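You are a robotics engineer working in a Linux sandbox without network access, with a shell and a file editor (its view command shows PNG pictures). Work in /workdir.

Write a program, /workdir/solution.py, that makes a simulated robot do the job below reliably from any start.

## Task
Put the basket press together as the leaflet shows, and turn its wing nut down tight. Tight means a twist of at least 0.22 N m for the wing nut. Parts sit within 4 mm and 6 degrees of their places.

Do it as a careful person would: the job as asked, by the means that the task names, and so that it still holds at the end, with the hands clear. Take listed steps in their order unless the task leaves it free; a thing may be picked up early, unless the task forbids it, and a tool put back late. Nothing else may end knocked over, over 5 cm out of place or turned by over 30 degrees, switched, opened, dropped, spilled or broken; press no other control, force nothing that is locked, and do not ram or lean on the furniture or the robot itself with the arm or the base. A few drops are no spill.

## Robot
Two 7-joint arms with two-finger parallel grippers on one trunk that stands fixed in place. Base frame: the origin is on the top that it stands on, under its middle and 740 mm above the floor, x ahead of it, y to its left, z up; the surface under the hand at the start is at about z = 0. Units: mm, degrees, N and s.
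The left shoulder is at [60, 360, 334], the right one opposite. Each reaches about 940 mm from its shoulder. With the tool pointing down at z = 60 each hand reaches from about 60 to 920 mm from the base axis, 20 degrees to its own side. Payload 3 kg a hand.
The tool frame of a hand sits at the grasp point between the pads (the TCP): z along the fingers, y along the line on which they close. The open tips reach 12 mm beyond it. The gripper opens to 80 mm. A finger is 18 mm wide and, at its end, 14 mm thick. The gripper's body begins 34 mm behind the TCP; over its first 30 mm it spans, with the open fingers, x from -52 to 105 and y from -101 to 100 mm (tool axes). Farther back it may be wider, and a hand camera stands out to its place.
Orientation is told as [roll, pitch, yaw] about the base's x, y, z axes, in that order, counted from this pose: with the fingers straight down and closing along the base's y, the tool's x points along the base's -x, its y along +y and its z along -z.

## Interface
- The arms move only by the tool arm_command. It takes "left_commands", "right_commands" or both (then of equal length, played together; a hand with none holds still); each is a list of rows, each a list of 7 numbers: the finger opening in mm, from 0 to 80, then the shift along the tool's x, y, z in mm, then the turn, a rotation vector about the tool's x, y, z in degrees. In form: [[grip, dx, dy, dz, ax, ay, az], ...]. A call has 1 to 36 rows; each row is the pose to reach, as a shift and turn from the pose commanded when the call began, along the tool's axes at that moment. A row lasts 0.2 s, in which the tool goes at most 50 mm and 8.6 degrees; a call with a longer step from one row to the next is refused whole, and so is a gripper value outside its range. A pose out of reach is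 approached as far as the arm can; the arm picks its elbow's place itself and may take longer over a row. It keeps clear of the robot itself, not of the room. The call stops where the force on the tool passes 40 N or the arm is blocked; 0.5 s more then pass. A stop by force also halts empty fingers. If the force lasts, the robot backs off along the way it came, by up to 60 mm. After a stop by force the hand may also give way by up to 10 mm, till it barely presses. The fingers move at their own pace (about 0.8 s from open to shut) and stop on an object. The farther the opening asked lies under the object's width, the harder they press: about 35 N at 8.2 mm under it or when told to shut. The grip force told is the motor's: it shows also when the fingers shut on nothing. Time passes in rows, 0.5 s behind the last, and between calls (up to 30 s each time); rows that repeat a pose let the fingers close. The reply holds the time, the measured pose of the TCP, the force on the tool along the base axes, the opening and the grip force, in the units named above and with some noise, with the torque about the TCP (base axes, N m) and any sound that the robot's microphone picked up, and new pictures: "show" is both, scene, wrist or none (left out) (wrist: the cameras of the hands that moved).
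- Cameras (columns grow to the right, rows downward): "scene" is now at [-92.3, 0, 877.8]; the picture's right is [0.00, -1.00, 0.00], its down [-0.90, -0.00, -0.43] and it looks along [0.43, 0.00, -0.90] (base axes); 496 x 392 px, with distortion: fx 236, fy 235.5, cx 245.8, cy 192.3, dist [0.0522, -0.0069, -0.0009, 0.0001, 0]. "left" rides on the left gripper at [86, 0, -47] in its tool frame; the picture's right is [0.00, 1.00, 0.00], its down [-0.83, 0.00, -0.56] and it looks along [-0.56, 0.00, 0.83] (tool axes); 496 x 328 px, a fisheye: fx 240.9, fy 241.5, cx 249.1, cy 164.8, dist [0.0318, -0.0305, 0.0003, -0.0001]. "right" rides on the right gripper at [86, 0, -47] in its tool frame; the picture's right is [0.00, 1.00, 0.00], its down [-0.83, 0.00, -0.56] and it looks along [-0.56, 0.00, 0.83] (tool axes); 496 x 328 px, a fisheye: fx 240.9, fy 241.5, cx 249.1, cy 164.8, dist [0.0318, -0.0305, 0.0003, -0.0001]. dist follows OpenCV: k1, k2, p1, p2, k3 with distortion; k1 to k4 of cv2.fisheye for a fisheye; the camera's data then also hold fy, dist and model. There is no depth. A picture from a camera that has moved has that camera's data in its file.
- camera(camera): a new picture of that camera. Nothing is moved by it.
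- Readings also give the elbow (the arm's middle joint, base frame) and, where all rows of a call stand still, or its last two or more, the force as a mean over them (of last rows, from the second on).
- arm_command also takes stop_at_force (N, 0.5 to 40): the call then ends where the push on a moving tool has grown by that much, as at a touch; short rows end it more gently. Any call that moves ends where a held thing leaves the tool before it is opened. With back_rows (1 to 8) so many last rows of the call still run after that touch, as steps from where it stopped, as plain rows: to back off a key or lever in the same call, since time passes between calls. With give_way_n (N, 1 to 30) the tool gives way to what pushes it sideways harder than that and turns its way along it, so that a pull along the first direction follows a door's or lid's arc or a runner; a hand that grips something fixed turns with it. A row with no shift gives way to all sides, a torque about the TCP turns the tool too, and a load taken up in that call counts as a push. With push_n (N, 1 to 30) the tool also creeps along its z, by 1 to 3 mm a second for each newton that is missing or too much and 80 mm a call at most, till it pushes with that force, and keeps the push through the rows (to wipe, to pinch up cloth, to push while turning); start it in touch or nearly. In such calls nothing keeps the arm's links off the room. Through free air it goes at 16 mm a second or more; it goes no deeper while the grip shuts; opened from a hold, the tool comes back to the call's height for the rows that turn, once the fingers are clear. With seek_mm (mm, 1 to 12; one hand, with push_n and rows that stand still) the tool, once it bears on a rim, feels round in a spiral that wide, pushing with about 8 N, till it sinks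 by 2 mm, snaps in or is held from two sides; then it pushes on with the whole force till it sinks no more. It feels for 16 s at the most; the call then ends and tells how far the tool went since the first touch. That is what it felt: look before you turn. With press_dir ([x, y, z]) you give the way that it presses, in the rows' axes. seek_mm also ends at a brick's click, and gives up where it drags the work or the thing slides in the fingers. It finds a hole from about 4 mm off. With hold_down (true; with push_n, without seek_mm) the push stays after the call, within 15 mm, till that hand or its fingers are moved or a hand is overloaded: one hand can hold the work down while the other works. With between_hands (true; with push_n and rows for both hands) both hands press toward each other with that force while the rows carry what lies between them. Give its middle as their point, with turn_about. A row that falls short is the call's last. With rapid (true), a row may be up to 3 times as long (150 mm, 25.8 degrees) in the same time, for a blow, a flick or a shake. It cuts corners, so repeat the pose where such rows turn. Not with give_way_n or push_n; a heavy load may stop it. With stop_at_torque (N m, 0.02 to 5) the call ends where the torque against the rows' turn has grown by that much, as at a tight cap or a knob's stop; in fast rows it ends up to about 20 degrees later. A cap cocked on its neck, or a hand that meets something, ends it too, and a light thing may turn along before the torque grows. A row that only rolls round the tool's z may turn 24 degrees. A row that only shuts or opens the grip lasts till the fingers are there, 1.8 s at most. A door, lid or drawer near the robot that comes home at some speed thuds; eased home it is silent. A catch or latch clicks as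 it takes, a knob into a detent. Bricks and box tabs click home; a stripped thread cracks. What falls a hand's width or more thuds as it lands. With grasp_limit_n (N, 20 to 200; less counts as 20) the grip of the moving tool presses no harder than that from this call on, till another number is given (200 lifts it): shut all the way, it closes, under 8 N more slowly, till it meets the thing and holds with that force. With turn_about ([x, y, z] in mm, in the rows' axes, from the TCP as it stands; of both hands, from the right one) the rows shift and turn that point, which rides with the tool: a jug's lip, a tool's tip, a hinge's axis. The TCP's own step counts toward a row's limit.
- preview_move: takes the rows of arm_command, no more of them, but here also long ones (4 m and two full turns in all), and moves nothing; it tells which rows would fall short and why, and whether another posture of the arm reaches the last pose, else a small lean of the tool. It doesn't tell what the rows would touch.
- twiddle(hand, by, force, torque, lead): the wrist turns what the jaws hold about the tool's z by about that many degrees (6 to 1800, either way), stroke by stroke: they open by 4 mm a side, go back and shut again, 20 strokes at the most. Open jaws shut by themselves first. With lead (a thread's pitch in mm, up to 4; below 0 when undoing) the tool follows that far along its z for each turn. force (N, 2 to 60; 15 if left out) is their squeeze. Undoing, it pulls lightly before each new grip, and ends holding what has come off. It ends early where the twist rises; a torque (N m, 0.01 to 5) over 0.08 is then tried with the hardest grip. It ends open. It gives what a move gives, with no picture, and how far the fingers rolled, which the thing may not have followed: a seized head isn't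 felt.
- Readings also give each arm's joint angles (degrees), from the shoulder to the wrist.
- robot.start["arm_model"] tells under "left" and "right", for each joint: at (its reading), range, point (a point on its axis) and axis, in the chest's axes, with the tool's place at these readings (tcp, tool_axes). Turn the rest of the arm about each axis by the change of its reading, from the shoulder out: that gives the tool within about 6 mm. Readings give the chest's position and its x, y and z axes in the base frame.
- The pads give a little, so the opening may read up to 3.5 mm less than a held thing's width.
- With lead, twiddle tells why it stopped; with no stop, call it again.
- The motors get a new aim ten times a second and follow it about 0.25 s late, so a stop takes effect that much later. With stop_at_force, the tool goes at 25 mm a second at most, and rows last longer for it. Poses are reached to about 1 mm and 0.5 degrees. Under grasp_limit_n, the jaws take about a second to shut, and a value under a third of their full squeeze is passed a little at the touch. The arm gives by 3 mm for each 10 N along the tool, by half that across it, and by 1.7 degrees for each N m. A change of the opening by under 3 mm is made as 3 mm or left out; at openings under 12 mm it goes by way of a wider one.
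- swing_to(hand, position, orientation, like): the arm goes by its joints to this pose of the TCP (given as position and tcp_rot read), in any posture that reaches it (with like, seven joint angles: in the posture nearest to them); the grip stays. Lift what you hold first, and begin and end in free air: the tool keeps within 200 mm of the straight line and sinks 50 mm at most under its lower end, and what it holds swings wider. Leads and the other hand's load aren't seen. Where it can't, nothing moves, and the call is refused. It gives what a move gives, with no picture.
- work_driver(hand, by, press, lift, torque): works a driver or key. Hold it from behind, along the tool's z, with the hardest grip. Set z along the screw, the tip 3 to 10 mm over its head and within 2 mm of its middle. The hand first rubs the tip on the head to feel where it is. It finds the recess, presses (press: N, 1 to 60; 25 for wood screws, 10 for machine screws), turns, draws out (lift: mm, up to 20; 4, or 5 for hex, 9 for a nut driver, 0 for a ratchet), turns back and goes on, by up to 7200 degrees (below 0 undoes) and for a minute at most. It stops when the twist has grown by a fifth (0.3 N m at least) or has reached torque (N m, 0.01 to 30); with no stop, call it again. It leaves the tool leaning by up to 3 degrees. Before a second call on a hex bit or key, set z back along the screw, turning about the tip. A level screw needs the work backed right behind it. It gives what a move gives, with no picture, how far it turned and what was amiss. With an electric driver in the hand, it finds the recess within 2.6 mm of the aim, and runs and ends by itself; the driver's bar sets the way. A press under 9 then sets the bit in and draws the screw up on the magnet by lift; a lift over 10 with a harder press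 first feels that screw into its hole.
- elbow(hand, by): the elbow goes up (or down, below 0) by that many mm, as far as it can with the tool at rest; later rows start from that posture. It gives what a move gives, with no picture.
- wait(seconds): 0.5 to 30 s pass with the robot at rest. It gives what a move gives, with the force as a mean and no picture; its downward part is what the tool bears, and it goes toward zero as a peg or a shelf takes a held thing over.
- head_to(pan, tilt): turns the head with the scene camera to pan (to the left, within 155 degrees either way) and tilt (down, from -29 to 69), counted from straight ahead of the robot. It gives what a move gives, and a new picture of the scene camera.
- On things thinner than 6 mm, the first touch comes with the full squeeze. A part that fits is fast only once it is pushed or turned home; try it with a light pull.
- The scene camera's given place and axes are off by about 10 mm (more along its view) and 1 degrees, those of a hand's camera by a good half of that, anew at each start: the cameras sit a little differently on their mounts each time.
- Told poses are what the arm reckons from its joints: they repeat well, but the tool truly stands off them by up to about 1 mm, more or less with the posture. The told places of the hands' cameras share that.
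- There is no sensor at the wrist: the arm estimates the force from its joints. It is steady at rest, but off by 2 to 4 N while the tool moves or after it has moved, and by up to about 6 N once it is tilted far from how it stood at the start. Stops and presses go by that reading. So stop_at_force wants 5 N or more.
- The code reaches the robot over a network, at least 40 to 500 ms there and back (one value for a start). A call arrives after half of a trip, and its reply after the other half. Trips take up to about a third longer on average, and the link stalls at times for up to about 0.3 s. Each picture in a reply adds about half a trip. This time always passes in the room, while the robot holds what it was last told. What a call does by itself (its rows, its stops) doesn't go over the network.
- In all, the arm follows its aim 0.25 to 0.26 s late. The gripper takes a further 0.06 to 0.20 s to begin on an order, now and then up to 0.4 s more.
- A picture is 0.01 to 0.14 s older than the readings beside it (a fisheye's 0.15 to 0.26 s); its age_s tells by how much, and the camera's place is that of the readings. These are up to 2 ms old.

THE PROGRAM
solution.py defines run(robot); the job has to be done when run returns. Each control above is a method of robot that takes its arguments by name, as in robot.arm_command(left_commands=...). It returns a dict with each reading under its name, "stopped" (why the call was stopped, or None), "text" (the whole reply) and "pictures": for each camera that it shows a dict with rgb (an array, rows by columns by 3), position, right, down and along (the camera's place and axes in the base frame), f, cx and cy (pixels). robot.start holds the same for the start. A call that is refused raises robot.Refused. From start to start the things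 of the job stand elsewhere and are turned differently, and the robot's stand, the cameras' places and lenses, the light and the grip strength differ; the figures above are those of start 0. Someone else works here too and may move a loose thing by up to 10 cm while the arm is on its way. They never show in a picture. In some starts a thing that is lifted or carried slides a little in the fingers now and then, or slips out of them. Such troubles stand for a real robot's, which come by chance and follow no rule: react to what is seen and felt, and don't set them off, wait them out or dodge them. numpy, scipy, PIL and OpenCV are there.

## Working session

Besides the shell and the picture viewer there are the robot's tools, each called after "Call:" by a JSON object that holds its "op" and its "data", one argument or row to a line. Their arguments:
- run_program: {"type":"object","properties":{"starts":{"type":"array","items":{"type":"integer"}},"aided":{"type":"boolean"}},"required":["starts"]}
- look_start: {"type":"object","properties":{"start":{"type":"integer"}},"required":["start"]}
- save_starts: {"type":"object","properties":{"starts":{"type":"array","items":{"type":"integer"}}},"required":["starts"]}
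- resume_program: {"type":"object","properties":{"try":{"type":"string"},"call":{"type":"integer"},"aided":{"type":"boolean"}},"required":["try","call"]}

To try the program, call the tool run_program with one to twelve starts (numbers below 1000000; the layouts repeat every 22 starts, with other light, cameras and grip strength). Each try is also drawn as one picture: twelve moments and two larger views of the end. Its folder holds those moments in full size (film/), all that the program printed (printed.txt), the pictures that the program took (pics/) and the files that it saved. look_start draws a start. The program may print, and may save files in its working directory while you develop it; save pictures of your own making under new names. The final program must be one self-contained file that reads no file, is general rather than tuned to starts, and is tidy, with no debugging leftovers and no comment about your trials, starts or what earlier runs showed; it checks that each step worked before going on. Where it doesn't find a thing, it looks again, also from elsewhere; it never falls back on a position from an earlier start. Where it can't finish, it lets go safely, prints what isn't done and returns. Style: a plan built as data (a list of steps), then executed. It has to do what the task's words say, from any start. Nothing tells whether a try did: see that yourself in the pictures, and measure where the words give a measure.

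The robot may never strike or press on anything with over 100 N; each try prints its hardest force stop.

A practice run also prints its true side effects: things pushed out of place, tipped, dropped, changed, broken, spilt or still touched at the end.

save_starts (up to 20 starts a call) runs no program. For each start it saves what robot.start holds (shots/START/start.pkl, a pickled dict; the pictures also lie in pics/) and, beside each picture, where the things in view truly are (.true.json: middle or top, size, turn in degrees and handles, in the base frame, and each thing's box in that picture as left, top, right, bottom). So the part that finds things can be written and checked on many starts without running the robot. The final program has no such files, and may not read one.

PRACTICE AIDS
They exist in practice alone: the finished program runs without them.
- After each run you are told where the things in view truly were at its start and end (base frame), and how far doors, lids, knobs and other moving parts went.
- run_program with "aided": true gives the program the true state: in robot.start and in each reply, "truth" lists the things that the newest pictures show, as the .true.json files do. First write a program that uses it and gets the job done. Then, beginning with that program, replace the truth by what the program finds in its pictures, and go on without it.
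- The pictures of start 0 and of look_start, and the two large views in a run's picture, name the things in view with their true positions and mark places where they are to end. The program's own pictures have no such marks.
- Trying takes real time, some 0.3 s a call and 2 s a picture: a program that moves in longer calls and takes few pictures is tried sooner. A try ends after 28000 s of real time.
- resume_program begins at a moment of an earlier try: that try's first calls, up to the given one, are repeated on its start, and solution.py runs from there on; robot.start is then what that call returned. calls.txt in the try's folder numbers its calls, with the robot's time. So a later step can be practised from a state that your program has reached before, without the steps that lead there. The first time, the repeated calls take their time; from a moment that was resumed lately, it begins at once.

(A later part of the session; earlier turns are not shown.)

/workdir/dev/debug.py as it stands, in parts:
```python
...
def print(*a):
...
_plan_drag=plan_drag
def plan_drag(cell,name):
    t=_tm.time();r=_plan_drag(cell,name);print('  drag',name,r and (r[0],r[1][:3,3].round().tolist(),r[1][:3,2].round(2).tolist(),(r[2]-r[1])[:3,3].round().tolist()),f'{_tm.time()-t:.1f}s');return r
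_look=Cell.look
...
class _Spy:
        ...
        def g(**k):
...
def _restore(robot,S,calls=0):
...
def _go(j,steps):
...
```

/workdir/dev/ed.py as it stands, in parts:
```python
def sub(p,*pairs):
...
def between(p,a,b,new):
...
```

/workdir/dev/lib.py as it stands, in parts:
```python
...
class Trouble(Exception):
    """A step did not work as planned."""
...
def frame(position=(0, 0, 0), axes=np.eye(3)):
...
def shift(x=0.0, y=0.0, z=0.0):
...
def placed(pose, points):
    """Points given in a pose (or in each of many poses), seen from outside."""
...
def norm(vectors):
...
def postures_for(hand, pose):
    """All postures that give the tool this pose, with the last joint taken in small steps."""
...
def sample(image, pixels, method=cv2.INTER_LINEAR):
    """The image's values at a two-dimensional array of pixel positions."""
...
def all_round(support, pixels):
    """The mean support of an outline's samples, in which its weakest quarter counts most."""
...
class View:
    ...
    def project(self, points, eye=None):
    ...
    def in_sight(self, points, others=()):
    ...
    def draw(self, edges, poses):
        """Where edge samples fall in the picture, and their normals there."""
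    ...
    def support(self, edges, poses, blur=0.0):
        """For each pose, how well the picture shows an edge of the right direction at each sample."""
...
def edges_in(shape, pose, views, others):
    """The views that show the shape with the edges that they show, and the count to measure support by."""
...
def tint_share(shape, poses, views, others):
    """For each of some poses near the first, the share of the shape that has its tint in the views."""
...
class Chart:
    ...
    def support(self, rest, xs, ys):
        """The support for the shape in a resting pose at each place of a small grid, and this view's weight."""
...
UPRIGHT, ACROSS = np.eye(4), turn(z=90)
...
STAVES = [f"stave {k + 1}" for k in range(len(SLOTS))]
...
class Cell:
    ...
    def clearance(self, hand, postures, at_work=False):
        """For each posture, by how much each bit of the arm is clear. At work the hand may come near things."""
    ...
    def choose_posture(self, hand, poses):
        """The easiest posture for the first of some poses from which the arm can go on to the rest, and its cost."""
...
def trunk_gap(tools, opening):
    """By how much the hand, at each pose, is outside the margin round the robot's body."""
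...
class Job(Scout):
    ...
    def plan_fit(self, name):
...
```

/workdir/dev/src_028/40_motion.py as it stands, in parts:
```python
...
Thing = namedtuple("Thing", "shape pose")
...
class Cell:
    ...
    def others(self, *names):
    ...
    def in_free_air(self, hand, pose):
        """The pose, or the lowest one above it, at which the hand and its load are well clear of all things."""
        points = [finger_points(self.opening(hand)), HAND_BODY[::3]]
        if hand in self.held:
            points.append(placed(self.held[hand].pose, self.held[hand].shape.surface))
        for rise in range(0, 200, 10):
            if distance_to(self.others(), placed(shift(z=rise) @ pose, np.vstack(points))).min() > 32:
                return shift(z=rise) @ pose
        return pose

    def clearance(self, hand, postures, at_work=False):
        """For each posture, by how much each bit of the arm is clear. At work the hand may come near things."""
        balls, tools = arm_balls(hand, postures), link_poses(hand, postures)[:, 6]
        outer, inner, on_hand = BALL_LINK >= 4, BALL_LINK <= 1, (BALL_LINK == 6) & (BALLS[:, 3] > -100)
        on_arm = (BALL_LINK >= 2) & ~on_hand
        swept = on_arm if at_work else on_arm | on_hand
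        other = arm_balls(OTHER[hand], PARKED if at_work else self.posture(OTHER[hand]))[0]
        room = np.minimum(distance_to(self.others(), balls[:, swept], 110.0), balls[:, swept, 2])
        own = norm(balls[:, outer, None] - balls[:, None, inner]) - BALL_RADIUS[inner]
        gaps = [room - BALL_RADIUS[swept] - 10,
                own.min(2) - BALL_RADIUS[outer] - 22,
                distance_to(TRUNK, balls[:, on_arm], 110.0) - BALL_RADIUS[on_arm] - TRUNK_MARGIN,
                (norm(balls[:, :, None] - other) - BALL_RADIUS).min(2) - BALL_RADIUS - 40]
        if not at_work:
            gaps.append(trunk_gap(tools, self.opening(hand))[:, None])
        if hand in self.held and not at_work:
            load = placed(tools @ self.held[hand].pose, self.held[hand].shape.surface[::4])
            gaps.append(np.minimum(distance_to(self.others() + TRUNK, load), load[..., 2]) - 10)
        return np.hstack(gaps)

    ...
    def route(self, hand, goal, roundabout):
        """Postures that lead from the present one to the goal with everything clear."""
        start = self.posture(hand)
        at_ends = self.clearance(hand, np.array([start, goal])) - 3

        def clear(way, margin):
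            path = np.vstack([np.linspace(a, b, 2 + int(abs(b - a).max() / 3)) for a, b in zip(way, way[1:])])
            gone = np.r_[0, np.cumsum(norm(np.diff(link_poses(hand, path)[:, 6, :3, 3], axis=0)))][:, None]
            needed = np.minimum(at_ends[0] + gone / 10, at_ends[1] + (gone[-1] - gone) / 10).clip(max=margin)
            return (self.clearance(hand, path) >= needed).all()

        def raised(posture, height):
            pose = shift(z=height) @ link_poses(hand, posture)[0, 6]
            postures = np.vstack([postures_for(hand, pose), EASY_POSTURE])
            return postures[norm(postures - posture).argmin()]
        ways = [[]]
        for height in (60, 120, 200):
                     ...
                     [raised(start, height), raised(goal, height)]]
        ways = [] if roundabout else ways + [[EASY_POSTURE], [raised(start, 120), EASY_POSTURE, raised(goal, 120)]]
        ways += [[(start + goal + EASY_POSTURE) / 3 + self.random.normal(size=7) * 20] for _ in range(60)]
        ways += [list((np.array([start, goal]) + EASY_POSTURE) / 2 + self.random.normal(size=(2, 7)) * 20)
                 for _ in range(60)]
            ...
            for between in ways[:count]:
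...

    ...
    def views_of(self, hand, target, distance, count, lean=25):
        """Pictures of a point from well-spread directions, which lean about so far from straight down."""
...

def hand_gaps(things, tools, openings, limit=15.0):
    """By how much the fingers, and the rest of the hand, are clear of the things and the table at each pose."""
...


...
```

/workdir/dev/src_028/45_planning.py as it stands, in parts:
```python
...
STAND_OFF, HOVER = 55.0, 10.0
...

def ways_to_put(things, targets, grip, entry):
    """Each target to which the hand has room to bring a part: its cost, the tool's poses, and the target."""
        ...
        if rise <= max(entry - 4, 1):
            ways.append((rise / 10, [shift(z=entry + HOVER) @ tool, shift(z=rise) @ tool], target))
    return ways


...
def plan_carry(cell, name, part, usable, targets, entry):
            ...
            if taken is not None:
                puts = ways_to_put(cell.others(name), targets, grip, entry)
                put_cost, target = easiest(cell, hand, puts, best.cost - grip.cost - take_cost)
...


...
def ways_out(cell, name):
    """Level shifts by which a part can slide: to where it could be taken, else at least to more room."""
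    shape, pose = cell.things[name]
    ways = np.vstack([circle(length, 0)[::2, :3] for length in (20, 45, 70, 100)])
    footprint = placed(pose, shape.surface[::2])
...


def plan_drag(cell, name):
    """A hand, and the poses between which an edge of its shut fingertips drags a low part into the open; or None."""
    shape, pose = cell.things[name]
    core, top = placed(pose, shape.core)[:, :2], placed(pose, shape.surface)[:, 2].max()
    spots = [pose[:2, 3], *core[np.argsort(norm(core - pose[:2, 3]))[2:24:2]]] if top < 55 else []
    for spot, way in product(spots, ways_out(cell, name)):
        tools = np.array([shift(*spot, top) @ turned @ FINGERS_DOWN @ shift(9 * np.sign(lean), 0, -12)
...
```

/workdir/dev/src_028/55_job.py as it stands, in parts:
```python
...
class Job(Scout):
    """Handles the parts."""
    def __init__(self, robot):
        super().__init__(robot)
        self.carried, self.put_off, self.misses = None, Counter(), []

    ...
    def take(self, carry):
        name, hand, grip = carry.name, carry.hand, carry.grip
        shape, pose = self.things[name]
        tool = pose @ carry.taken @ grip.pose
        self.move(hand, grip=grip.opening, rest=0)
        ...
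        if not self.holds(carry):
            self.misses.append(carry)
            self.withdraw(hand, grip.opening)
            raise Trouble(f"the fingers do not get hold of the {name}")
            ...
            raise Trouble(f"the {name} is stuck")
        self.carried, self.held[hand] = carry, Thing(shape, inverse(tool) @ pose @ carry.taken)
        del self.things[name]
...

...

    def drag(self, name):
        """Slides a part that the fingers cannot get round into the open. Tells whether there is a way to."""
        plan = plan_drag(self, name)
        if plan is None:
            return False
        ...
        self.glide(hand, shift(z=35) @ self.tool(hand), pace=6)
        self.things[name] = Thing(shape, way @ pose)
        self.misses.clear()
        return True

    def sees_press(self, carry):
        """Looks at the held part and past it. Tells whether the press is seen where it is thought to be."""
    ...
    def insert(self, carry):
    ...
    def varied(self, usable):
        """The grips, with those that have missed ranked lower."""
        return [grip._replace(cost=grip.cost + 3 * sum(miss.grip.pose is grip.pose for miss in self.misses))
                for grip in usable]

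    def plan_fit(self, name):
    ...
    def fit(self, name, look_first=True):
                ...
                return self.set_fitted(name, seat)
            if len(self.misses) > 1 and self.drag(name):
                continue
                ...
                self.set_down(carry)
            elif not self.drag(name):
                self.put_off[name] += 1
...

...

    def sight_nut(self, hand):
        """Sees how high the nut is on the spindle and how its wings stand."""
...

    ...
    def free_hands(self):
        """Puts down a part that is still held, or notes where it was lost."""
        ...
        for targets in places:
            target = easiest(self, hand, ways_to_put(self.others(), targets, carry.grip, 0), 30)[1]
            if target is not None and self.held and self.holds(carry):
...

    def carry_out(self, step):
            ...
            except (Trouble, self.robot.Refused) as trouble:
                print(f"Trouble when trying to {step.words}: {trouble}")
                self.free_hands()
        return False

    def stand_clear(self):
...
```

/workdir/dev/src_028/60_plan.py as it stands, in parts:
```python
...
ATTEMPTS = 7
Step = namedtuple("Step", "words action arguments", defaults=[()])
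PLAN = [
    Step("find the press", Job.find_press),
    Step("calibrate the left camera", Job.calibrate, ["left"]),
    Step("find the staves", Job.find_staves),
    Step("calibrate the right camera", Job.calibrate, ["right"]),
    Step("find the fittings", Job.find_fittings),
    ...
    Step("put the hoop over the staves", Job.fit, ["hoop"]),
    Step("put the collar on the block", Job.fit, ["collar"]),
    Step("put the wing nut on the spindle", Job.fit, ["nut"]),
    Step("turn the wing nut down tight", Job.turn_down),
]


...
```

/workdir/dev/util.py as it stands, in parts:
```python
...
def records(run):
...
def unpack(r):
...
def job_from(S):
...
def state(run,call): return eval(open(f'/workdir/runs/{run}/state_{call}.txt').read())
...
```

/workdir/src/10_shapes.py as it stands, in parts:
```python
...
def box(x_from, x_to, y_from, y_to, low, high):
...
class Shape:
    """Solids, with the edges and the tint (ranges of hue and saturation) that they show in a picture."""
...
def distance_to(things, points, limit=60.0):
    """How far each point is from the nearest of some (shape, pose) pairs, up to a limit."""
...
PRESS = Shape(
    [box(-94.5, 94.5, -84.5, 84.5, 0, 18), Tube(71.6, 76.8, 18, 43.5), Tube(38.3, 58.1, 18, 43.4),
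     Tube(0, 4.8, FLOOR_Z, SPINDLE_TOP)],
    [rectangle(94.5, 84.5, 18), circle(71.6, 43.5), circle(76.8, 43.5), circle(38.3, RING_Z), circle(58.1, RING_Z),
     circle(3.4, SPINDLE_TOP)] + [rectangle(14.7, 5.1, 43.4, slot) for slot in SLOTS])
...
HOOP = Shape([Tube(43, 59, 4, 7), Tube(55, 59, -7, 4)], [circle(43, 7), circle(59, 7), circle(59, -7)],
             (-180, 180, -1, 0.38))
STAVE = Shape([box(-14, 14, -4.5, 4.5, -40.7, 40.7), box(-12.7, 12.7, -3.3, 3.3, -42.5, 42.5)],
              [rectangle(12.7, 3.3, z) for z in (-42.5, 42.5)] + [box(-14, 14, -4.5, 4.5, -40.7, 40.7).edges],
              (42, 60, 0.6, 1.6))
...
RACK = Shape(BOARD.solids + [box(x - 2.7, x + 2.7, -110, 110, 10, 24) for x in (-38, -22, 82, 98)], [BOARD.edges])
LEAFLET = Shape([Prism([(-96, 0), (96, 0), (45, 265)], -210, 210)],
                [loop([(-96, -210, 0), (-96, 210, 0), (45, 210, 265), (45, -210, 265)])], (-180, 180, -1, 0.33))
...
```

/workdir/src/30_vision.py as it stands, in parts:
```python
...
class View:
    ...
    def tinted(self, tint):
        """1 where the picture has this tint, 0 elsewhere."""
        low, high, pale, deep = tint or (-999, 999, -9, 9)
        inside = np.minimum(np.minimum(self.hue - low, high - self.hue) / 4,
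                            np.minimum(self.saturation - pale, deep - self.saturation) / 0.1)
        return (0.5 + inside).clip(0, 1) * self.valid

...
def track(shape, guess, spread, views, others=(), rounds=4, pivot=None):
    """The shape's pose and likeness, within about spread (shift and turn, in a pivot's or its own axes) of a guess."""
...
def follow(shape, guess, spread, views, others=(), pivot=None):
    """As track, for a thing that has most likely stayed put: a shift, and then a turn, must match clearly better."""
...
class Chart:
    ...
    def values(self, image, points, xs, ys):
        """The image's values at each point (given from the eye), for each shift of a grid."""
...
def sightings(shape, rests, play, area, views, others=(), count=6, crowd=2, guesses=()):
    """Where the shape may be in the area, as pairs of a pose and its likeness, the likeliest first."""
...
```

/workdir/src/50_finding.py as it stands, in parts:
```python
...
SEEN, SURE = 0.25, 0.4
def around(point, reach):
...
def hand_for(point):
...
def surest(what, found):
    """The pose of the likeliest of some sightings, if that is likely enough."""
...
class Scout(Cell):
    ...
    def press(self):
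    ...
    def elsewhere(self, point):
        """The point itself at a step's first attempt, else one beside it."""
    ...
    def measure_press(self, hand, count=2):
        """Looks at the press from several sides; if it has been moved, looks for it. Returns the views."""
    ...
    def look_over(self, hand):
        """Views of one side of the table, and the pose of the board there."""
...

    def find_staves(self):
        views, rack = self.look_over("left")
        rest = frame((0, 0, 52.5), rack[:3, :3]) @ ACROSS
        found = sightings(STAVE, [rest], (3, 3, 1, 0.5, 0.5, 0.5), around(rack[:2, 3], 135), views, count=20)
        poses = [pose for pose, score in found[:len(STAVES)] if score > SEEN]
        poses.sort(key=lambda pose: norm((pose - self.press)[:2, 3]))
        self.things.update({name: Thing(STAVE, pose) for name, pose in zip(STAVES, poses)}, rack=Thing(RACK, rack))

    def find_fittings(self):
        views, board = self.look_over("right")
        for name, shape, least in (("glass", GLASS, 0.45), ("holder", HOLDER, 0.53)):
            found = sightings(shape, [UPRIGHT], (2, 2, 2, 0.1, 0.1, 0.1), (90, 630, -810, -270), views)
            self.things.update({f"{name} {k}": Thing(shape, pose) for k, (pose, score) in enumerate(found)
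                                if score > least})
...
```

View /tmp/m1.png

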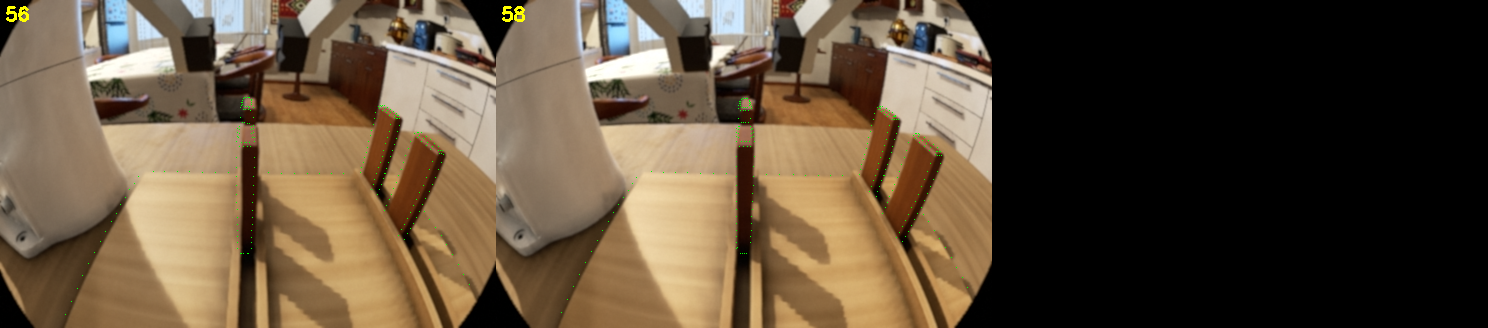

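```bash
cd /workdir && export PYTHONPATH=$PYTHONPATH:/workdir/dev OMP_NUM_THREADS=1; cat dev/util.py | head -70; cat > /tmp/a.py <<'P'
from util import *
R=records('028_start0')
for n in (50,56,58,60):
    r=R[n];sh,V,O=unpack(r);v=V[0];p=r['pose']
    core=sh.core[v.in_sight(placed(p,sh.core),O)]
    px=v.project(placed(p,core))[None]
    seen,count=edges_in(sh,p,V,O)
    sup=sum(len(e)*all_round(w.support(e,p[None])[0],w.draw(e,p)[0]) for w,e in seen)/count
    print(n,'tint',tint_share(sh,p[None],V,O),'edges',sup,'hue',np.percentile(sample(v.hue,px),[10,50,90]),'sat',np.percentile(sample(v.saturation,px),[10,50,90]),'rgb',np.median(sample(v.smooth,px)[0],axis=0))
P
python3 /tmp/a.py; grep -h "take [A-Z]" runs/02[78]_*/log.txt | awk '{print $3,$4}' | sort -k2 -n | head -30 | tr '\n' ';'; echo; grep -n "stave slot 5" -A8 runs/028_start7/log.txt | cut -c1-170 | head -12; grep -n "== fill stave slot 3" -A12 runs/028_start10/log.txt | cut -c1-190
```

```text
import sys,pickle,time,json,glob; sys.path.insert(0,'/workdir/dev')
from lib import *
np.set_printoptions(precision=2,suppress=True,linewidth=170)
def truth(s):
    seen={}
    for c in ['scene','left','right']:
        for t in json.load(open(f'/workdir/shots/{s}/pics/000_{c}.true.json'))['things']: seen[(t['name'],tuple(t['centre']))]=t
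    return list(seen.values())
def overlay(view,things,sc=2,crop=None,others=()):
    im=cv2.resize(view.rgb,None,fx=sc,fy=sc,interpolation=cv2.INTER_CUBIC)
    for sh,p in things:
        e,_=view.edges_of(sh,p,[t for t in list(things)+list(others) if t[1] is not p])
        for u,v in (view.project(placed(p,e[:,:3]))+.5)*sc-.5:
            cv2.circle(im,(int(round(u)),int(round(v))),1 if sc>2 else 0,(0,255,0),-1)
    if crop is not None:
        c=((view.project(np.array([crop[0]]))[0])*sc).astype(int);w=crop[1]
        im=cv2.copyMakeBorder(im,w,w,w,w,0)[c[1]+w//2:c[1]+w//2+w,c[0]+w//2:c[0]+w//2+w]
    return im[::-1,::-1] if view.own else im
def save(ims,cols,f='/tmp/m1.png'):
    h=max(i.shape[0] for i in ims);w=max(i.shape[1] for i in ims)
    W=np.zeros((h*((len(ims)+cols-1)//cols),w*cols,3),'uint8')
    for k,i in enumerate(ims): W[h*(k//cols):h*(k//cols)+i.shape[0],w*(k%cols):w*(k%cols)+i.shape[1]]=i
    cv2.imwrite(f,W[...,::-1])
def surveys():
    for f in sorted(glob.glob('/workdir/runs/00[78]_start*/survey.pkl'),key=lambda f:int(f.split('start')[1].split('/')[0])):
        yield int(f.split('start')[1].split('/')[0]),pickle.load(open(f,'rb'))
def calibrated(D,h):
    S=[d for d in D['data'] if d['h']==h];tm=S[0]['told']
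    V=[View(d['pic'],tm,tm,d['w']) for d in S]
    m=mount_from_fingers(tm,V[:4])
    c=[t for t in D['start']['truth'] if t['name']=='basket press'][0]['centre']
    P=search(PRESS,[turn(z=a) for a in range(0,180,6)],(c[0]-40,c[0]+40,c[1]-40,c[1]+40),V[:1],1)[0]
    P,sc=track(PRESS,P,[3,3,.3,.05,.05,3],V[:4])
    m2=fit_mount(m,V[:4],P)
    for v in V: v.eye=v.tool@m2
    P,sc=track(PRESS,P,[1,1,.3,.05,.05,1],V[:4],rounds=0)
    return V,m,m2,P,sc
def cached(s,D,h):
    m,P,sc=pickle.load(open('/workdir/dev/mounts.pkl','rb'))[s][h]
    return [View(d['pic'],d['told'],m,d['w']) for d in D['data'] if d['h']==h],P
def alltruth(D):
    seen={}
    for d in D['data']:
        for t in d['truth']: seen[(t['name'],tuple(np.round(np.array(t['centre'])/20)) if t['name']=='oak stave' else 0)]=t
    return list(seen.values())
def crop(view,c,w=64,sc=3,things=(),others=()):
    u,v=view.project(np.array([c],float))[0]
    M=np.float32([[sc,0,w*sc/2-u*sc],[0,sc,w*sc/2-v*sc]])
    im=cv2.warpAffine(view.rgb,M,(w*sc,w*sc),flags=cv2.INTER_CUBIC)
    for sh,p in things:
        e,_=view.edges_of(sh,p,[t for t in list(things)+list(others) if t[1] is not p])
        for x,y in view.project(placed(p,e[:,:3]))*sc+M[:,2]: cv2.circle(im,(int(round(x)),int(round(y))),1 if sc>3 else 0,(0,255,0),-1)
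    return im[::-1,::-1]
import lib
def mkview(v):
    V=View(v[0],np.eye(4),np.eye(4),80);V.eye=v[1]
    if v[2] is not None: V.tool=v[2];V.opening=v[3];V.own=[(fingers(v[3]),v[2])]
    V.truth=v[4];return V
def records(run):
    R=pickle.load(open(f'/workdir/runs/{run}/views.pkl','rb'))
    return {r['n']:r for r in R}
def unpack(r):
    return getattr(lib,r['shape']),[mkview(v) for v in r['views']],[(getattr(lib,s),p) for s,p in r['others'] if s]
def job_from(S):
    j=Job.__new__(Job);j.last_seen={};j.setbacks=0;j.put_off=Counter();j.misses=[];j.random=np.random.default_rng(0);j.grip=dict(S['grip'])
    for a in('things','held'): setattr(j,a,{k:Thing(getattr(lib,s),np.array(p)) for k,(s,p) in S[a].items()})
    for a in('mount','fitted'): setattr(j,a,{k:np.array(v) for k,v in S[a].items()})
    j.reply={h+'_joint angles':PARKED for h in OTHER};j.reply.update({h+'_gripper_width':80 for h in OTHER})
    return j
def state(run,call): return eval(open(f'/workdir/runs/{run}/state_{call}.txt').read())
50 tint [1.] edges 0.8388322417103523 hue [49.75 54.29 56.03] sat [0.79 1.05 1.11] rgb [115.03  57.31  17.56]
56 tint [0.13] edges -0.010539845227439205 hue [31.75 37.89 51.18] sat [0.39 0.9  1.08] rgb [44.92 15.15  4.32]
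58 tint [0.07] edges 0.6291547454394155 hue [30.29 37.15 40.07] sat [0.67 1.04 1.1 ] rgb [47.04 15.9   4.11]
60 tint [0.08] edges 0.6524508971541527 hue [29.67 35.21 39.77] sat [0.61 1.03 1.11] rgb [42.35 13.31  3.22]
HOOP -0.04;PLATE 0.00;STAVE -0.00;STAVE 0.03;STAVE 0.05;STAVE 0.06;STAVE 0.07;STAVE 0.09;STAVE 0.09;STAVE 0.28;STAVE 0.36;STAVE 0.37;STAVE 0.46;STAVE 0.47;BLOCK 0.50;BLOCK 0.51;STAVE 0.51;BLOCK 0.52;STAVE 0.54;STAVE 0.54;STAVE 0.55;BLOCK 0.57;BLOCK 0.57;NUT 0.57;STAVE 0.57;BLOCK 0.58;STAVE 0.58;COLLAR 0.60;STAVE 0.60;STAVE 0.61;
126:== fill stave slot 5 after call 234 clock 541.3
127-  plan stave 5 (3.5, 'right', 'grip', 0, 'to', [337.0, -146.0, 72.0]) 0.2s
128-  #58 take STAVE 0.28 at [429.1 150.4  53.5] tilt 0.1 d [ 7.3 -0.2  0.7  0.   0.  -0. ] err [  0.1 -50.6   0.5] true tilt 0
129:Trouble when trying to fill stave slot 5: the stave 5 is no longer where it was
130-  #59 inspect STAVE 0.04 at [423.4 143.3  53.6] tilt 26.5  err [ -5.6 -57.7   0.6] true tilt 0
131-  #60 locate STAVE 0.55 at [429.2 200.9  51.6] tilt 0.1  err [ 0.2 -0.1 -1.4] true tilt 0
132-     others [([376, 3, 41], 0.07)]
133-  #61 inspect STAVE 0.58 at [429.4 200.8  51.7] tilt 0.3  err [ 0.4 -0.2 -1.3] true tilt 0
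134-  plan stave 5 (3.1, 'left', 'grip', 0, 'to', [364.0, -121.0, 72.0]) 0.2s
135-  #62 take STAVE 0.70 at [429.1 201.1  52.3] tilt 0.1 d [ 0.3  0.4 -0.2 -0.   0.1  0.1] err [ 0.1  0.1 -0.7] true tilt 0
136-    c269 l {'stop_at_force': 8} p[429.1, 200.8, 95.1] f[1.8, 0.9, 0.5] t[-0.09, 0.14, 0.05] w25.2  
137-    c270 l {} p[429.1, 200.8, 95.1] f[1.8, 1.0, 0.6] t[-0.08, 0.14, 0.05] w8.2  
93:== fill stave slot 3 after call 166 clock 368.5
94-  plan stave 3 (3.2, 'left', 'grip', 0, 'to', [295.0, -39.0, 71.0]) 0.2s
95-  #43 take STAVE 0.55 at [429.6 238.1  51.8] tilt 0.5 d [-0.2 -0.1  0.2 -0.1 -0.1 -0.1] err [ -1.4 -28.9  -1.2] true tilt 0
96-    c173 l {'stop_at_force': 8} p[430.0, 238.4, 94.8] f[-2.2, -1.0, 1.8] t[0.18, -0.14, 0.24] w25.4  
97-    c174 l {} p[429.0, 238.6, 94.4] f[-1.4, -1.2, 1.2] t[0.21, -0.05, 0.21] w0.0  
98-Trouble when trying to fill stave slot 3: the fingers do not get hold of the stave 3
99-  #44 inspect STAVE 0.32 at [433.1 239.5  54.6] tilt 2.2  err [  2.1 -27.5   1.6] true tilt 0
100-  #45 locate STAVE 0.66 at [428.  210.2  53.1] tilt 0.1  err [-0.   1.2  0.1] true tilt 0
101-     others [([431, 239, 52], 0.35), ([306, 366, 28], 0.06), ([288, 325, 50], 0.02)]
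102-  #46 inspect STAVE 0.61 at [427.6 209.4  51. ] tilt 0.2  err [-0.4  0.4 -2. ] true tilt 0
103-  plan stave 3 (5.0, 'left', 'grip', 1, 'to', [327.0, -22.0, 71.0]) 0.2s
104-  #47 take STAVE 0.63 at [427.5 209.7  52.5] tilt 0.1 d [ 0.3  0.1 -0.   0.1 -0.1 -0.1] err [-0.5  0.7 -0.5] true tilt 0
105-    c205 l {'stop_at_force': 8} p[427.9, 209.4, 94.9] f[-0.4, -2.6, 2.3] t[-0.07, 0.01, 0.15] w25.0  
```

```bash
cd /workdir && export PYTHONPATH=$PYTHONPATH:/workdir/dev OMP_NUM_THREADS=1; cat > /tmp/a.py <<'P'
from util import *
R=records('028_start18');last=None
for n,r in R.items():
    if n<86: continue
    for v in r['views']:
        T={t['name']:t for t in v[4] or []}
        s=[(k,T[k]['centre'],T[k].get('tilt')) for k in('steel hoop','wing nut') if k in T]
        if s!=last and n<125: print(n,r['tag'],r['shape'],s)
        last=s
P
python3 /tmp/a.py; grep -n "== put the wing nut" -A48 runs/028_start18/log.txt | grep -v "others\|None" | cut -c1-170
```

```text
86 check_hold HOOP [('steel hoop', [321.0, -64.0, 182.0], 0), ('wing nut', [178.0, -319.0, 24.0], 0)]
88 check_hold HOOP [('steel hoop', [321.0, -64.0, 133.0], 1), ('wing nut', [178.0, -319.0, 24.0], 0)]
90 inspect COLLAR [('steel hoop', [326.0, -65.0, 111.0], 0), ('wing nut', [178.0, -319.0, 24.0], 0)]
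99 locate NUT [('steel hoop', [326.0, -65.0, 111.0], 0), ('wing nut', [183.0, -314.0, 24.0], 0)]
102 check_hold NUT [('steel hoop', [326.0, -65.0, 111.0], 0), ('wing nut', [195.0, -304.0, 55.0], 0)]
103 check_hold NUT [('steel hoop', [326.0, -65.0, 111.0], 0), ('wing nut', [321.0, -64.0, 206.0], 0)]
105 check_hold NUT [('steel hoop', [326.0, -65.0, 111.0], 0), ('wing nut', [321.0, -65.0, 178.0], 0)]
107 measure_press PRESS [('steel hoop', [326.0, -65.0, 111.0], 0), ('wing nut', [320.0, -64.0, 162.0], 0)]
228:== put the wing nut on the spindle after call 425 clock 849.3
229-  #97 inspect NUT 0.62 at [ 177.1 -319.1   23.5] tilt 1.5  err [-0.9 -0.1 -0.5] true tilt 0
230-  plan nut (8.1, 'right', 'grip', 22, 'to', [320.0, -64.0, 161.0]) 0.5s
231-  #98 take NUT 0.67 at [ 177.2 -319.3   23.2] tilt 0.1 d [-0.2  0.1 -0.3 -0.  -0.1  0.3] err [-0.8 -0.3 -0.8] true tilt 0
232-    c437 r {'stop_at_force': 8} p[182.3, -314.3, 33.3] f[1.8, 1.2, 1.3] t[0.03, 0.0, 0.32] w68.0  
233-    c438 r {} p[182.3, -314.3, 33.3] f[2.0, 1.1, 1.4] t[0.03, 0.02, 0.32] w57.4  
234-    c439 r {'stop_at_force': 14} p[191.2, -306.2, 61.3] f[3.3, 1.0, 2.4] t[-0.03, 0.03, 0.24] w25.1 stopped in row 7 (right hand): the held thing left the tool; the c
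235-    c440 r {'stop_at_force': 14} p[193.4, -304.1, 65.5] f[2.5, 1.8, 2.5] t[-0.07, -0.14, 0.3] w0.0  
236-Trouble when trying to put the wing nut on the spindle: the nut has slipped
237-  #99 locate NUT 0.60 at [ 183.  -314.2   25. ] tilt 1.2  err [ 0.  -0.2  1. ] true tilt 0
238-  #100 inspect NUT 0.61 at [ 182.7 -314.    24.2] tilt 1.1  err [-0.3 -0.   0.2] true tilt 0
239-  plan nut (8.3, 'right', 'grip', 22, 'to', [320.0, -64.0, 161.0]) 0.5s
240-  #101 take NUT 0.70 at [ 182.7 -314.5   23.8] tilt 0.1 d [-0.3  0.2 -0.4  0.   0.1 -0.2] err [-0.3 -0.5 -0.2] true tilt 0
241-    c466 r {'stop_at_force': 8} p[187.5, -310.5, 34.0] f[2.8, 1.5, 1.9] t[-0.11, -0.03, 0.1] w68.0  
242-    c467 r {} p[187.6, -310.5, 34.0] f[2.9, 1.3, 2.2] t[-0.1, -0.04, 0.1] w57.4  
243-    c468 r {'stop_at_force': 14} p[199.0, -300.2, 65.7] f[4.3, 1.1, -0.1] t[-0.07, 0.17, 0.12] w57.4  
244-  #102 check_hold NUT 0.72 at [ 194.1 -304.7   55. ] tilt 0.1 d [ 0.3 -0.4 -0.4  0.  -0.1 -0.1] err [-0.9 -0.7  0. ] true tilt 0
245-  #103 check_hold NUT 0.69 at [320.1 -64.5 206.1] tilt 0.4 d [ 0.1 -0.  -0.4 -0.  -0.   0. ] err [-0.9 -0.5  0.1] true tilt 0
246-  #104 sees_press PRESS 0.63 at [320.2 -64.2   0.3] tilt 0.1 d [ 0.1 -0.2  0.3 -0.1 -0.  -0.1] 
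247-  #105 check_hold NUT 0.71 at [319.9 -64.8 177.4] tilt 0.3 d [-0.1  0.  -0.3  0.2 -0.1 -0. ] err [-1.1  0.2 -0.6] true tilt 0
248-  #106 sees_press PRESS 0.63 at [319.3 -64.    0.1] tilt 0.0 d [ 0.2  0.9  0.1  0.  -0.   0. ] 
249-    c478 r {'stop_at_force': 10} p[326.1, -63.5, 172.6] f[6.0, -2.3, -1.6] t[0.09, -0.09, 0.2] w57.4  
250-== turn the wing nut down tight after call 481 clock 936.7
251-  #107 measure_press PRESS 0.64 at [320.2 -64.   -0.8] tilt 0.0 d [-0.1 -0.9 -0.8 -0.   0.   0.2] 
252-  #108 sight_nut NUT 0.66 at [320.1 -63.9 160.7] tilt 0.5 d [-0.1 -0.  -0.  -0.3 -0.3 -0.2] err [ 0.1  0.1 -1.3] true tilt 0
253-  #109 sight_nut NUT 0.67 at [320.1 -63.9 160.7] tilt 0.4 d [ -0.1   0.1   0.   -0.3  -0.4 -20.1] err [ 0.1  0.1 -1.3] true tilt 0
254-  #110 sight_nut NUT 0.67 at [320.1 -63.9 160.8] tilt 0.7 d [ -0.1   0.1   0.1  -0.6  -0.4 -39.9] err [ 0.1  0.1 -1.2] true tilt 0
255-  #111 sight_nut NUT 0.20 at [320.1 -63.4 160.8] tilt 0.3 d [ -0.3   0.5   0.1  -0.2  -0.2 -18.4] err [ 0.1  0.6 -1.2] true tilt 0
256-  #112 sight_nut NUT 0.25 at [320.1 -63.8 160.9] tilt 0.2 d [-0.   0.2  0.2 -0.1  0.2 -9.3] err [ 0.1  0.2 -1.1] true tilt 0
257-  #113 sight_nut NUT 0.24 at [320.2 -63.3 160.3] tilt 0.2 d [ 0.2  0.7 -0.4  0.2 -0.1 22.3] err [ 0.2  0.7 -1.7] true tilt 0
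258-  #114 sight_nut NUT 0.26 at [320.1 -63.6 160.6] tilt 0.3 d [ 0.2  0.4 -0.1 -0.1  0.3  4.2] err [ 0.1  0.4 -1.4] true tilt 0
259-  #115 sight_nut NUT 0.23 at [320.  -63.5 160.7] tilt 0.7 d [ 0.3  0.4  0.1 -0.1  0.7  8.9] err [-0.   0.5 -1.3] true tilt 0
260-  #116 sight_nut NUT 0.69 at [320.1 -63.9 160.8] tilt 0.6 d [ 0.1  0.   0.1  0.1  0.6 19.8] err [ 0.1  0.1 -1.2] true tilt 0
261-    c491 r {'stop_at_force': 10} p[320.3, -64.6, 163.8] f[0.9, -0.2, 0.2] t[-0.09, 0.12, 0.11] w80.1  
262-  #117 sight_nut NUT 0.60 at [320.  -63.4 160.6] tilt 0.6 d [ 0.6  0.  -0.1 -0.5  0.3  0. ] err [ 0.   0.6 -1.4] true tilt 0
263-  #118 sight_nut NUT 0.66 at [320.  -63.3 160.5] tilt 0.7 d [  0.6  -0.2  -0.3  -0.6  -0.4 -20. ] err [ 0.   0.7 -1.5] true tilt 0
264-  #119 sight_nut NUT 0.42 at [320.1 -63.4 160.6] tilt 0.3 d [  0.4  -0.3  -0.2  -0.1  -0.3 -34.7] err [ 0.1  0.6 -1.4] true tilt 0
265-  #120 sight_nut NUT 0.26 at [320.1 -63.6 160.8] tilt 0.6 d [ 0.2 -0.3 -0.   0.3  0.5 19.7] err [ 0.1  0.4 -1.2] true tilt 0
266-  #121 sight_nut NUT 0.27 at [320.  -63.4 160.6] tilt 0.6 d [ 0.1 -0.6 -0.2  0.6  0.1  2.9] err [ 0.   0.6 -1.4] true tilt 0
267-  #122 sight_nut NUT 0.29 at [320.1 -63.5 160.6] tilt 0.6 d [ -0.1  -0.5  -0.1   0.4  -0.3 -16.8] err [ 0.1  0.5 -1.4] true tilt 0
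268-  #123 sight_nut NUT 0.28 at [320.3 -64.1 160.9] tilt 0.6 d [ -0.1   0.2   0.2   0.5  -0.3 -25. ] err [ 0.3 -0.1 -1.1] true tilt 0
269-  #124 sight_nut NUT 0.26 at [320.  -63.6 160.8] tilt 0.2 d [-0.3 -0.3 -0.   0.1 -0.1 30.6] err [ 0.   0.4 -1.2] true tilt 0
270-  #125 sight_nut NUT 0.68 at [320.  -63.4 160.6] tilt 0.5 d [-0.5 -0.2 -0.2  0.4  0.2 20. ] err [ 0.   0.6 -1.4] true tilt 0
271-    c495 r {'stop_at_torque': 0.45, 'push_n': 5} p[319.7, -63.5, 163.5] f[-0.9, 2.6, 7.1] t[-0.25, 0.09, 0.12] w23.8  
272-  #126 sight_nut NUT 0.44 at [320.1 -63.3 160.8] tilt 0.9 d [ -0.7   0.    0.2  -0.2   0.9 -13.3] err [ 0.1  0.7 -1.2] true tilt 0
273-  #127 sight_nut NUT 0.42 at [320.1 -63.5 160.5] tilt 0.5 d [ -0.5   0.2  -0.   -0.2   0.5 -31.6] err [ 0.1  0.5 -1.5] true tilt 0
274-  #128 sight_nut NUT 0.62 at [320.  -63.8 160.4] tilt 0.4 d [-0.2  0.  -0.1 -0.1 -0.4 26.8] err [-0.   0.2 -1.6] true tilt 0
275-  #129 sight_nut NUT 0.60 at [320.1 -63.8 160.4] tilt 0.4 d [-0.1  0.2 -0.2  0.1 -0.4  6.8] err [ 0.1  0.2 -1.6] true tilt 0
276-  #130 sight_nut NUT 0.59 at [320.3 -63.9 160.4] tilt 0.3 d [  0.1   0.1  -0.2  -0.2  -0.1 -13.2] err [ 0.3  0.1 -1.6] true tilt 0
```

```bash
cd /workdir && export PYTHONPATH=$PYTHONPATH:/workdir/dev OMP_NUM_THREADS=1; for s in 7 10; do grep -A1 "find_staves" runs/028_start$s/log.txt | cut -c1-330; done; grep "take STAVE" runs/028_start7/log.txt | cut -c1-140; cat > /tmp/b.py <<'P'
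from util import *
j=job_from(state('028_start3',143))
c=j.plan_fit('stave 2');print(c.cost,c.hand,c.target[:3,3])
tool=c.target@c.grip.pose;print(tool)
for z in (0,25,60,80,100,110,125,140):
    p=shift(z=z)@tool;P=postures_for('left',p);g=j.clearance('left',P,True)
    print(z,j.choose_posture('left',[p])[1],trunk_gap(p,0),g.min(1).max(),g[g.min(1).argmax()].argmin(),g.shape,P[g.min(1).argmax()])
P
python3 /tmp/b.py
```

```text
  #6 find_staves STAVE 0.60 at [428.9 259.3  52.4] tilt 0.3  err [-0.1  0.3 -0.6] true tilt 0
     others [([310, 259, 52], 0.54), ([310, 143, 52], 0.47), ([310, 201, 52], 0.45), ([429, 86, 53], 0.44), ([309, 85, 52], 0.41), ([429, 117, 53], 0.37), ([429, 143, 53], 0.32), ([429, 201, 52], 0.29), ([429, 173, 53], 0.27)]
  #6 find_staves STAVE 0.58 at [434.5 325.6  52.3] tilt 0.5  err [-0.5  0.6 -0.7] true tilt 0
     others [([318, 390, 52], 0.55), ([308, 217, 52], 0.46), ([431, 268, 52], 0.45), ([315, 332, 52], 0.44), ([438, 383, 52], 0.44), ([312, 275, 52], 0.38), ([429, 238, 52], 0.3), ([428, 210, 52], 0.27)]
  #34 take STAVE 0.76 at [308.9  85.1  51.7] tilt 0.3 d [ 0.3  0.3 -0.2  0.1  0.   0.1] err [-0.1  0.1 -1.3] true tilt 0
  #40 take STAVE 0.67 at [428.9  85.4  52.7] tilt 0.1 d [-0.2 -0.   0.1  0.  -0.2 -0. ] err [-0.1  0.4 -0.3] true tilt 0
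  #46 take STAVE 0.36 at [428.7 132.2  50.5] tilt 0.1 d [14.9 -0.  -2.5  0.   0.   0. ] err [ -0.3 -10.8  -2.5] true tilt 0
  #52 take STAVE 0.85 at [309.3 142.9  51.6] tilt 0.2 d [-0.1  0.3  0.   0.1 -0.1 -0.1] err [ 0.3 -0.1 -1.4] true tilt 0
  #58 take STAVE 0.28 at [429.1 150.4  53.5] tilt 0.1 d [ 7.3 -0.2  0.7  0.   0.  -0. ] err [  0.1 -50.6   0.5] true tilt 0
  #62 take STAVE 0.70 at [429.1 201.1  52.3] tilt 0.1 d [ 0.3  0.4 -0.2 -0.   0.1  0.1] err [ 0.1  0.1 -0.7] true tilt 0
  #68 take STAVE 0.78 at [309.5 200.9  51.9] tilt 0.2 d [ 0.1  0.1  0.1  0.  -0.2 -0. ] err [ 0.5 -0.1 -1.1] true tilt 0
  #74 take STAVE 0.78 at [309.4 258.7  52.1] tilt 0.2 d [-0.   0.2 -0.   0.1 -0.3  0. ] err [ 0.4 -0.3 -0.9] true tilt 0
  #80 take STAVE 0.77 at [428.9 259.4  52.3] tilt 0.3 d [ 0.   0.  -0.   0.1 -0.2  0. ] err [-0.1  0.4 -0.7] true tilt 0
3.4005429839800945 left [ 237.03 -162.14   72.13]
[[  -0.66    0.75   -0.    237.1 ]
 [   0.75    0.66   -0.   -162.1 ]
 [   0.     -0.     -1.    114.13]
 [   0.      0.      0.      1.  ]]
0 1.4302945557485445 30.0 20.0 41 (101, 95) [ 64.67  20.62   6.37 127.11  -3.97  32.43  25.  ]
25 1.3539027881027454 30.0 20.0 41 (102, 95) [ 58.98  17.79  12.1  127.08  -6.12  35.63  26.5 ]
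60 2.2546692798026555 30.0 7.655531472305512 94 (100, 95) [ 71.73  13.36  -0.49 126.67   0.35  39.94  22.  ]
80 inf 30.0 -1.2448198669200679 94 (100, 95) [-87.07 -12.12 158.09 126.07   6.78  42.83  17.5 ]
100 inf 30.0 -7.51940583691453 94 (98, 95) [-89.99  -9.79 160.97 125.42   4.63  45.38  19.  ]
110 inf 30.0 -9.53814460243575 94 (97, 95) [108.23  10.49 -37.64 124.91   8.89  47.07  16.  ]
125 inf 30.0 -11.057221604449566 94 (96, 95) [-73.89  -8.56 144.51 124.25   6.73  48.93  17.5 ]
140 inf 30.0 -10.710524725271185 94 (98, 95) [-78.17  -6.68 148.88 123.49   4.59  50.84  19.  ]
```

```bash
cd /workdir && export PYTHONPATH=$PYTHONPATH:/workdir/dev OMP_NUM_THREADS=1 && diff -rq src dev/src_028; python3 - <<'P'
from ed import *
# 1 dark pixels
sub('src/30_vision.py',('''        """1 where the picture has this tint, 0 elsewhere."""
        low, high, pale, deep = tint or (-999, 999, -9, 9)
        inside = np.minimum(np.minimum(self.hue - low, high - self.hue) / 4,
''','''        """1 where the picture has this tint, 0 elsewhere. In deep shadow the hue tells little."""
        low, high, pale, deep = tint or (-999, 999, -9, 9)
        slack = (32 - self.smooth[..., 1]).clip(0)
        inside = np.minimum((np.minimum(self.hue - low, high - self.hue) + slack) / 4,
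'''))
# 3 free air in the plan
between('src/40_motion.py','        for rise in range(0, 200, 10):','    def clearance','''        return shift(z=free_rise(self.others(), placed(pose, np.vstack(points)))) @ pose

''')
sub('src/40_motion.py',('''def hand_gaps(''','''def free_rise(things, points):
    """How far some points have to rise to be well clear of the things."""
    return next((rise for rise in range(0, 200, 10) if distance_to(things, points + (0, 0, rise)).min() > 32), 0)


def hand_gaps('''))
sub('src/45_planning.py',('''def ways_to_put(things, targets, grip, entry):''','''def ways_to_put(things, shape, targets, grip, entry):'''),
('''    ways = []
    for target in targets:
''','''    ways, hover = [], entry + HOVER
    heights = [hover + free_rise(things, placed(shift(z=hover) @ targets[0], shape.surface)), hover] if entry else [hover]
    for target in targets:
'''),
('''[shift(z=entry + HOVER) @ tool, shift(z=rise) @ tool], target))''','''[shift(z=height) @ tool for height in heights + [rise]], target))'''),
('ways_to_put(cell.others(name), targets, grip, entry)','ways_to_put(cell.others(name), part.shape, targets, grip, entry)'))
sub('src/45_planning.py',('''    ways, hover = [], entry + HOVER
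    heights = [hover + free_rise(things, placed(shift(z=hover) @ targets[0], shape.surface)), hover] if entry else [hover]
''','''    ways, heights = [], [entry + HOVER]
    if entry:
        heights.insert(0, heights[0] + free_rise(things, placed(shift(z=heights[0]) @ targets[0], shape.surface)))
'''))
# 5 drag along given ways
sub('src/45_planning.py',('''    """Level shifts by which a part can slide: to where it could be taken, else at least to more room."""
    shape, pose = cell.things[name]
''','''    """Level shifts by which a low part can slide: to where it could be taken, else at least to more room."""
    shape, pose = cell.things[name]
    if placed(pose, shape.surface)[:, 2].max() > 55:
        return []
'''),('''def plan_drag(cell, name):
    """A hand, and the poses between which an edge of its shut fingertips drags a low part into the open; or None."""
''','''def plan_drag(cell, name, ways):
    """A hand, and the poses between which an edge of its shut fingertips drags a part one of the ways; or None."""
'''),('[2:24:2]]] if top < 55 else []','[2:24:2]]]'),('product(spots, ways_out(cell, name))','product(spots, ways)'))
sub('src/55_job.py',
('''self.carried, self.put_off, self.misses = None, Counter(), []''','''self.carried, self.put_off, self.failed, self.misses = None, Counter(), [], 0'''),
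('''        name, hand, grip = carry.name, carry.hand, carry.grip
        shape, pose = self.things[name]
''','''        self.carried, name, hand, grip = carry, carry.name, carry.hand, carry.grip
        shape, pose = self.things[name]
'''),
('''            self.misses.append(carry)
''','''            self.failed.append(carry)
            self.misses += 1
'''),
('''        self.carried, self.held[hand] = carry, Thing(''','''        self.held[hand] = Thing('''),
('''    def drag(self, name):
        """Slides a part that the fingers cannot get round into the open. Tells whether there is a way to."""
        plan = plan_drag(self, name)
''','''    def drag(self, name, ways):
        """Slides a part by one of some level shifts. Tells whether a hand is able to."""
        plan = plan_drag(self, name, ways)
'''),
('''        self.things[name] = Thing(shape, way @ pose)
        self.misses.clear()
''','''        self.things[name] = Thing(shape, way @ pose)
        self.failed, self.misses = [], 0
'''),
('''        """The grips, with those that have missed ranked lower."""
        return [grip._replace(cost=grip.cost + 3 * sum(miss.grip.pose is grip.pose for miss in self.misses))
                for grip in usable]
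''','''        """The grips, with those that have missed the part, or led to trouble more than once, ranked lower."""
        counts = [sum(carry.grip.pose is grip.pose for carry in self.failed) for grip in usable]
        return [grip._replace(cost=grip.cost + 3 * max(0, count - 1)) for grip, count in zip(usable, counts)]
'''),
('if len(self.misses) > 1 and self.drag(name):','if self.misses > 1 and self.drag(name, ways_out(self, name)):'),
('elif not self.drag(name):','elif not self.drag(name, ways_out(self, name)):'),
('ways_to_put(self.others(), targets, carry.grip, 0)','ways_to_put(self.others(), shape, targets, carry.grip, 0)'),
('''        self.misses.clear()
        for self.setbacks in range(ATTEMPTS):
            try:
''','''        self.failed, self.misses = [], 0
        for self.setbacks in range(ATTEMPTS):
            self.carried = None
            try:
'''),
('''{trouble}")
                self.free_hands()
''','''{trouble}")
                self.failed += [self.carried] if self.carried else []
                self.free_hands()
'''),
('''    def sight_nut(self, hand):''','''    def centre_hoop(self):
        """Nudges the hoop, which has play on the staves, till it is seen to lie about the spindle."""
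        for _ in range(4):
            views = self.measure_press(hand_for(self.press[:3, 3]))
            seat = self.things["hoop"].pose
            pose = surest("hoop", [track(HOOP, seat, (3, 3, 0.5, 0.5, 0.5, 0.1), views, self.others("hoop"))])
            way = (seat - pose)[:2, 3]
            if norm(way) < 2.2 + 0.2 * self.setbacks:
                return
            self.things["hoop"] = Thing(HOOP, pose)
            self.drag("hoop", [shift(*way)])
        raise Trouble("the hoop stays off the middle")

    def sight_nut(self, hand):'''))
sub('src/60_plan.py',('''    Step("put the collar on''','''    Step("centre the hoop", Job.centre_hoop),
    Step("put the collar on'''),('''Job.turn_down),
''','''Job.turn_down),
    Step("see that the hoop has stayed in its place", Job.centre_hoop),
'''))
# 4 staves
between('src/50_finding.py','    def find_staves','    def find_fittings','''    def find_staves(self):
        _, rack = self.look_over("left")
        self.things["rack"] = Thing(FULL_RACK, rack)
        views = self.views_of("left", rack[:3, 3] + (0, 0, 50), 300, 4, lean=35)
        rest, poses = frame((0, 0, 52.5), rack[:3, :3]) @ ACROSS, []
        for pose, score in sightings(STAVE, [rest], (3, 3, 1, 0.5, 0.5, 0.5), around(rack[:2, 3], 135), views, count=20):
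            # The gap between two staves has the outline of a third.
            if score > SEEN and all(norm((pose - other)[:2, 3]) > 42 for other in poses):
                poses.append(pose)
        poses = sorted(poses[:len(STAVES)], key=lambda pose: norm((pose - self.press)[:2, 3]))
        self.things.update({name: Thing(STAVE, pose) for name, pose in zip(STAVES, poses)}, rack=Thing(RACK, rack))

''')
sub('src/10_shapes.py',('''LEAFLET = Shape''','''FULL_RACK = Shape([box(-145, 145, -120, 120, 0, 95)])
LEAFLET = Shape'''))
sub('dev/debug.py',('def plan_drag(cell,name):','def plan_drag(cell,name,ways):'),('_plan_drag(cell,name);','_plan_drag(cell,name,ways);'),('j.misses=[]','j.misses=0;j.failed=[]'))
sub('dev/util.py',('j.misses=[]','j.misses=0;j.failed=[]'))
P
cat > dev/x5.py <<P
def run(robot):
    j=_restore(_Spy(robot),$(cat runs/028_start18/state_396.txt),396)
    _go(j,[s for s in PLAN if s.words=='centre the hoop'])
P
dev/build.sh dev/debug.py dev/x5.py; awk 'length>120{print FILENAME": "FNR": "length}' src/*.py
cat > /tmp/a.py <<'P'
from util import *
R=records('028_start0')
for n in (56,58,60):
    r=R[n];sh,V,O=unpack(r);p,s=follow(sh,r['guess'],(4,4,2,1.5,1.5,3),V,O,shift(*r['guess'][:3,3]));print(n,p[:3,3],s)
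j=job_from(state('028_start3',143));c=j.plan_fit('stave 2');print(c.cost,c.hand,c.target[:3,3],c.grip.cost)
for d in sorted(glob.glob('/workdir/runs/02[78]_*')):
    R=records(d.split('/')[-1]);r=[r for r in R.values() if r['tag']=='measure_press'][-1];sh,V,O=unpack(r)
    H=[o for o in O if o[0] is HOOP][0]
    if H[1][2,3]<100: continue
    seat=r['pose']@shift(z=111);p,s=track(HOOP,seat,(3,3,.5,.5,.5,.1),V,[o for o in O if o is not H]+[(PRESS,r['pose'])])
    T={t['name']:np.array(t['centre']) for t in V[0].truth}
    print(d[-11:],(p-seat)[:3,3],round(s,2),(T['steel hoop']-T['wing nut'])[:2])
P
python3 /tmp/a.py
```

```text
src/50_finding.py: 118: 121
56 [261.19 309.79  51.63] 0.7414038021833023
58 [260.84 310.2   51.68] 0.7468882251191871
60 [260.34 310.06  51.26] 0.7611773638096386
7.260728040908562 right [ 237.03 -162.14   72.13] 2
/027_start1 [ 3.26 -0.32 -0.22] 0.84 [3. 0.]
027_start10 [ 1.01 -0.09 -0.61] 0.81 [ 1. -1.]
027_start11 [ 0.38 -0.17 -0.81] 0.82 [0. 0.]
027_start12 [ 0.09  0.17 -0.86] 0.8 [0. 0.]
027_start13 [ 0.64 -0.31 -0.84] 0.83 [1. 0.]
027_start15 [-0.88 -0.89 -0.47] 0.81 [-1. -1.]
027_start16 [ 0.3   0.2  -0.54] 0.82 [1. 0.]
/027_start2 [ 1.28 -0.19 -0.81] 0.83 [ 1. -1.]
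027_start21 [-0.18  0.36 -0.45] 0.82 [0. 0.]
/027_start4 [ 2.07  0.82 -0.44] 0.83 [2. 1.]
/027_start6 [ 1.08 -1.59 -0.38] 0.77 [ 1. -2.]
/027_start8 [ 1.1  -0.27 -0.71] 0.83 [1. 0.]Traceback (most recent call last):
  File "/tmp/a.py", line 8, in <module>
    H=[o for o in O if o[0] is HOOP][0]
      ~~~~~~~~~~~~~~~~~~~~~~~~~~~~~~^^^
IndexError: list index out of range
```

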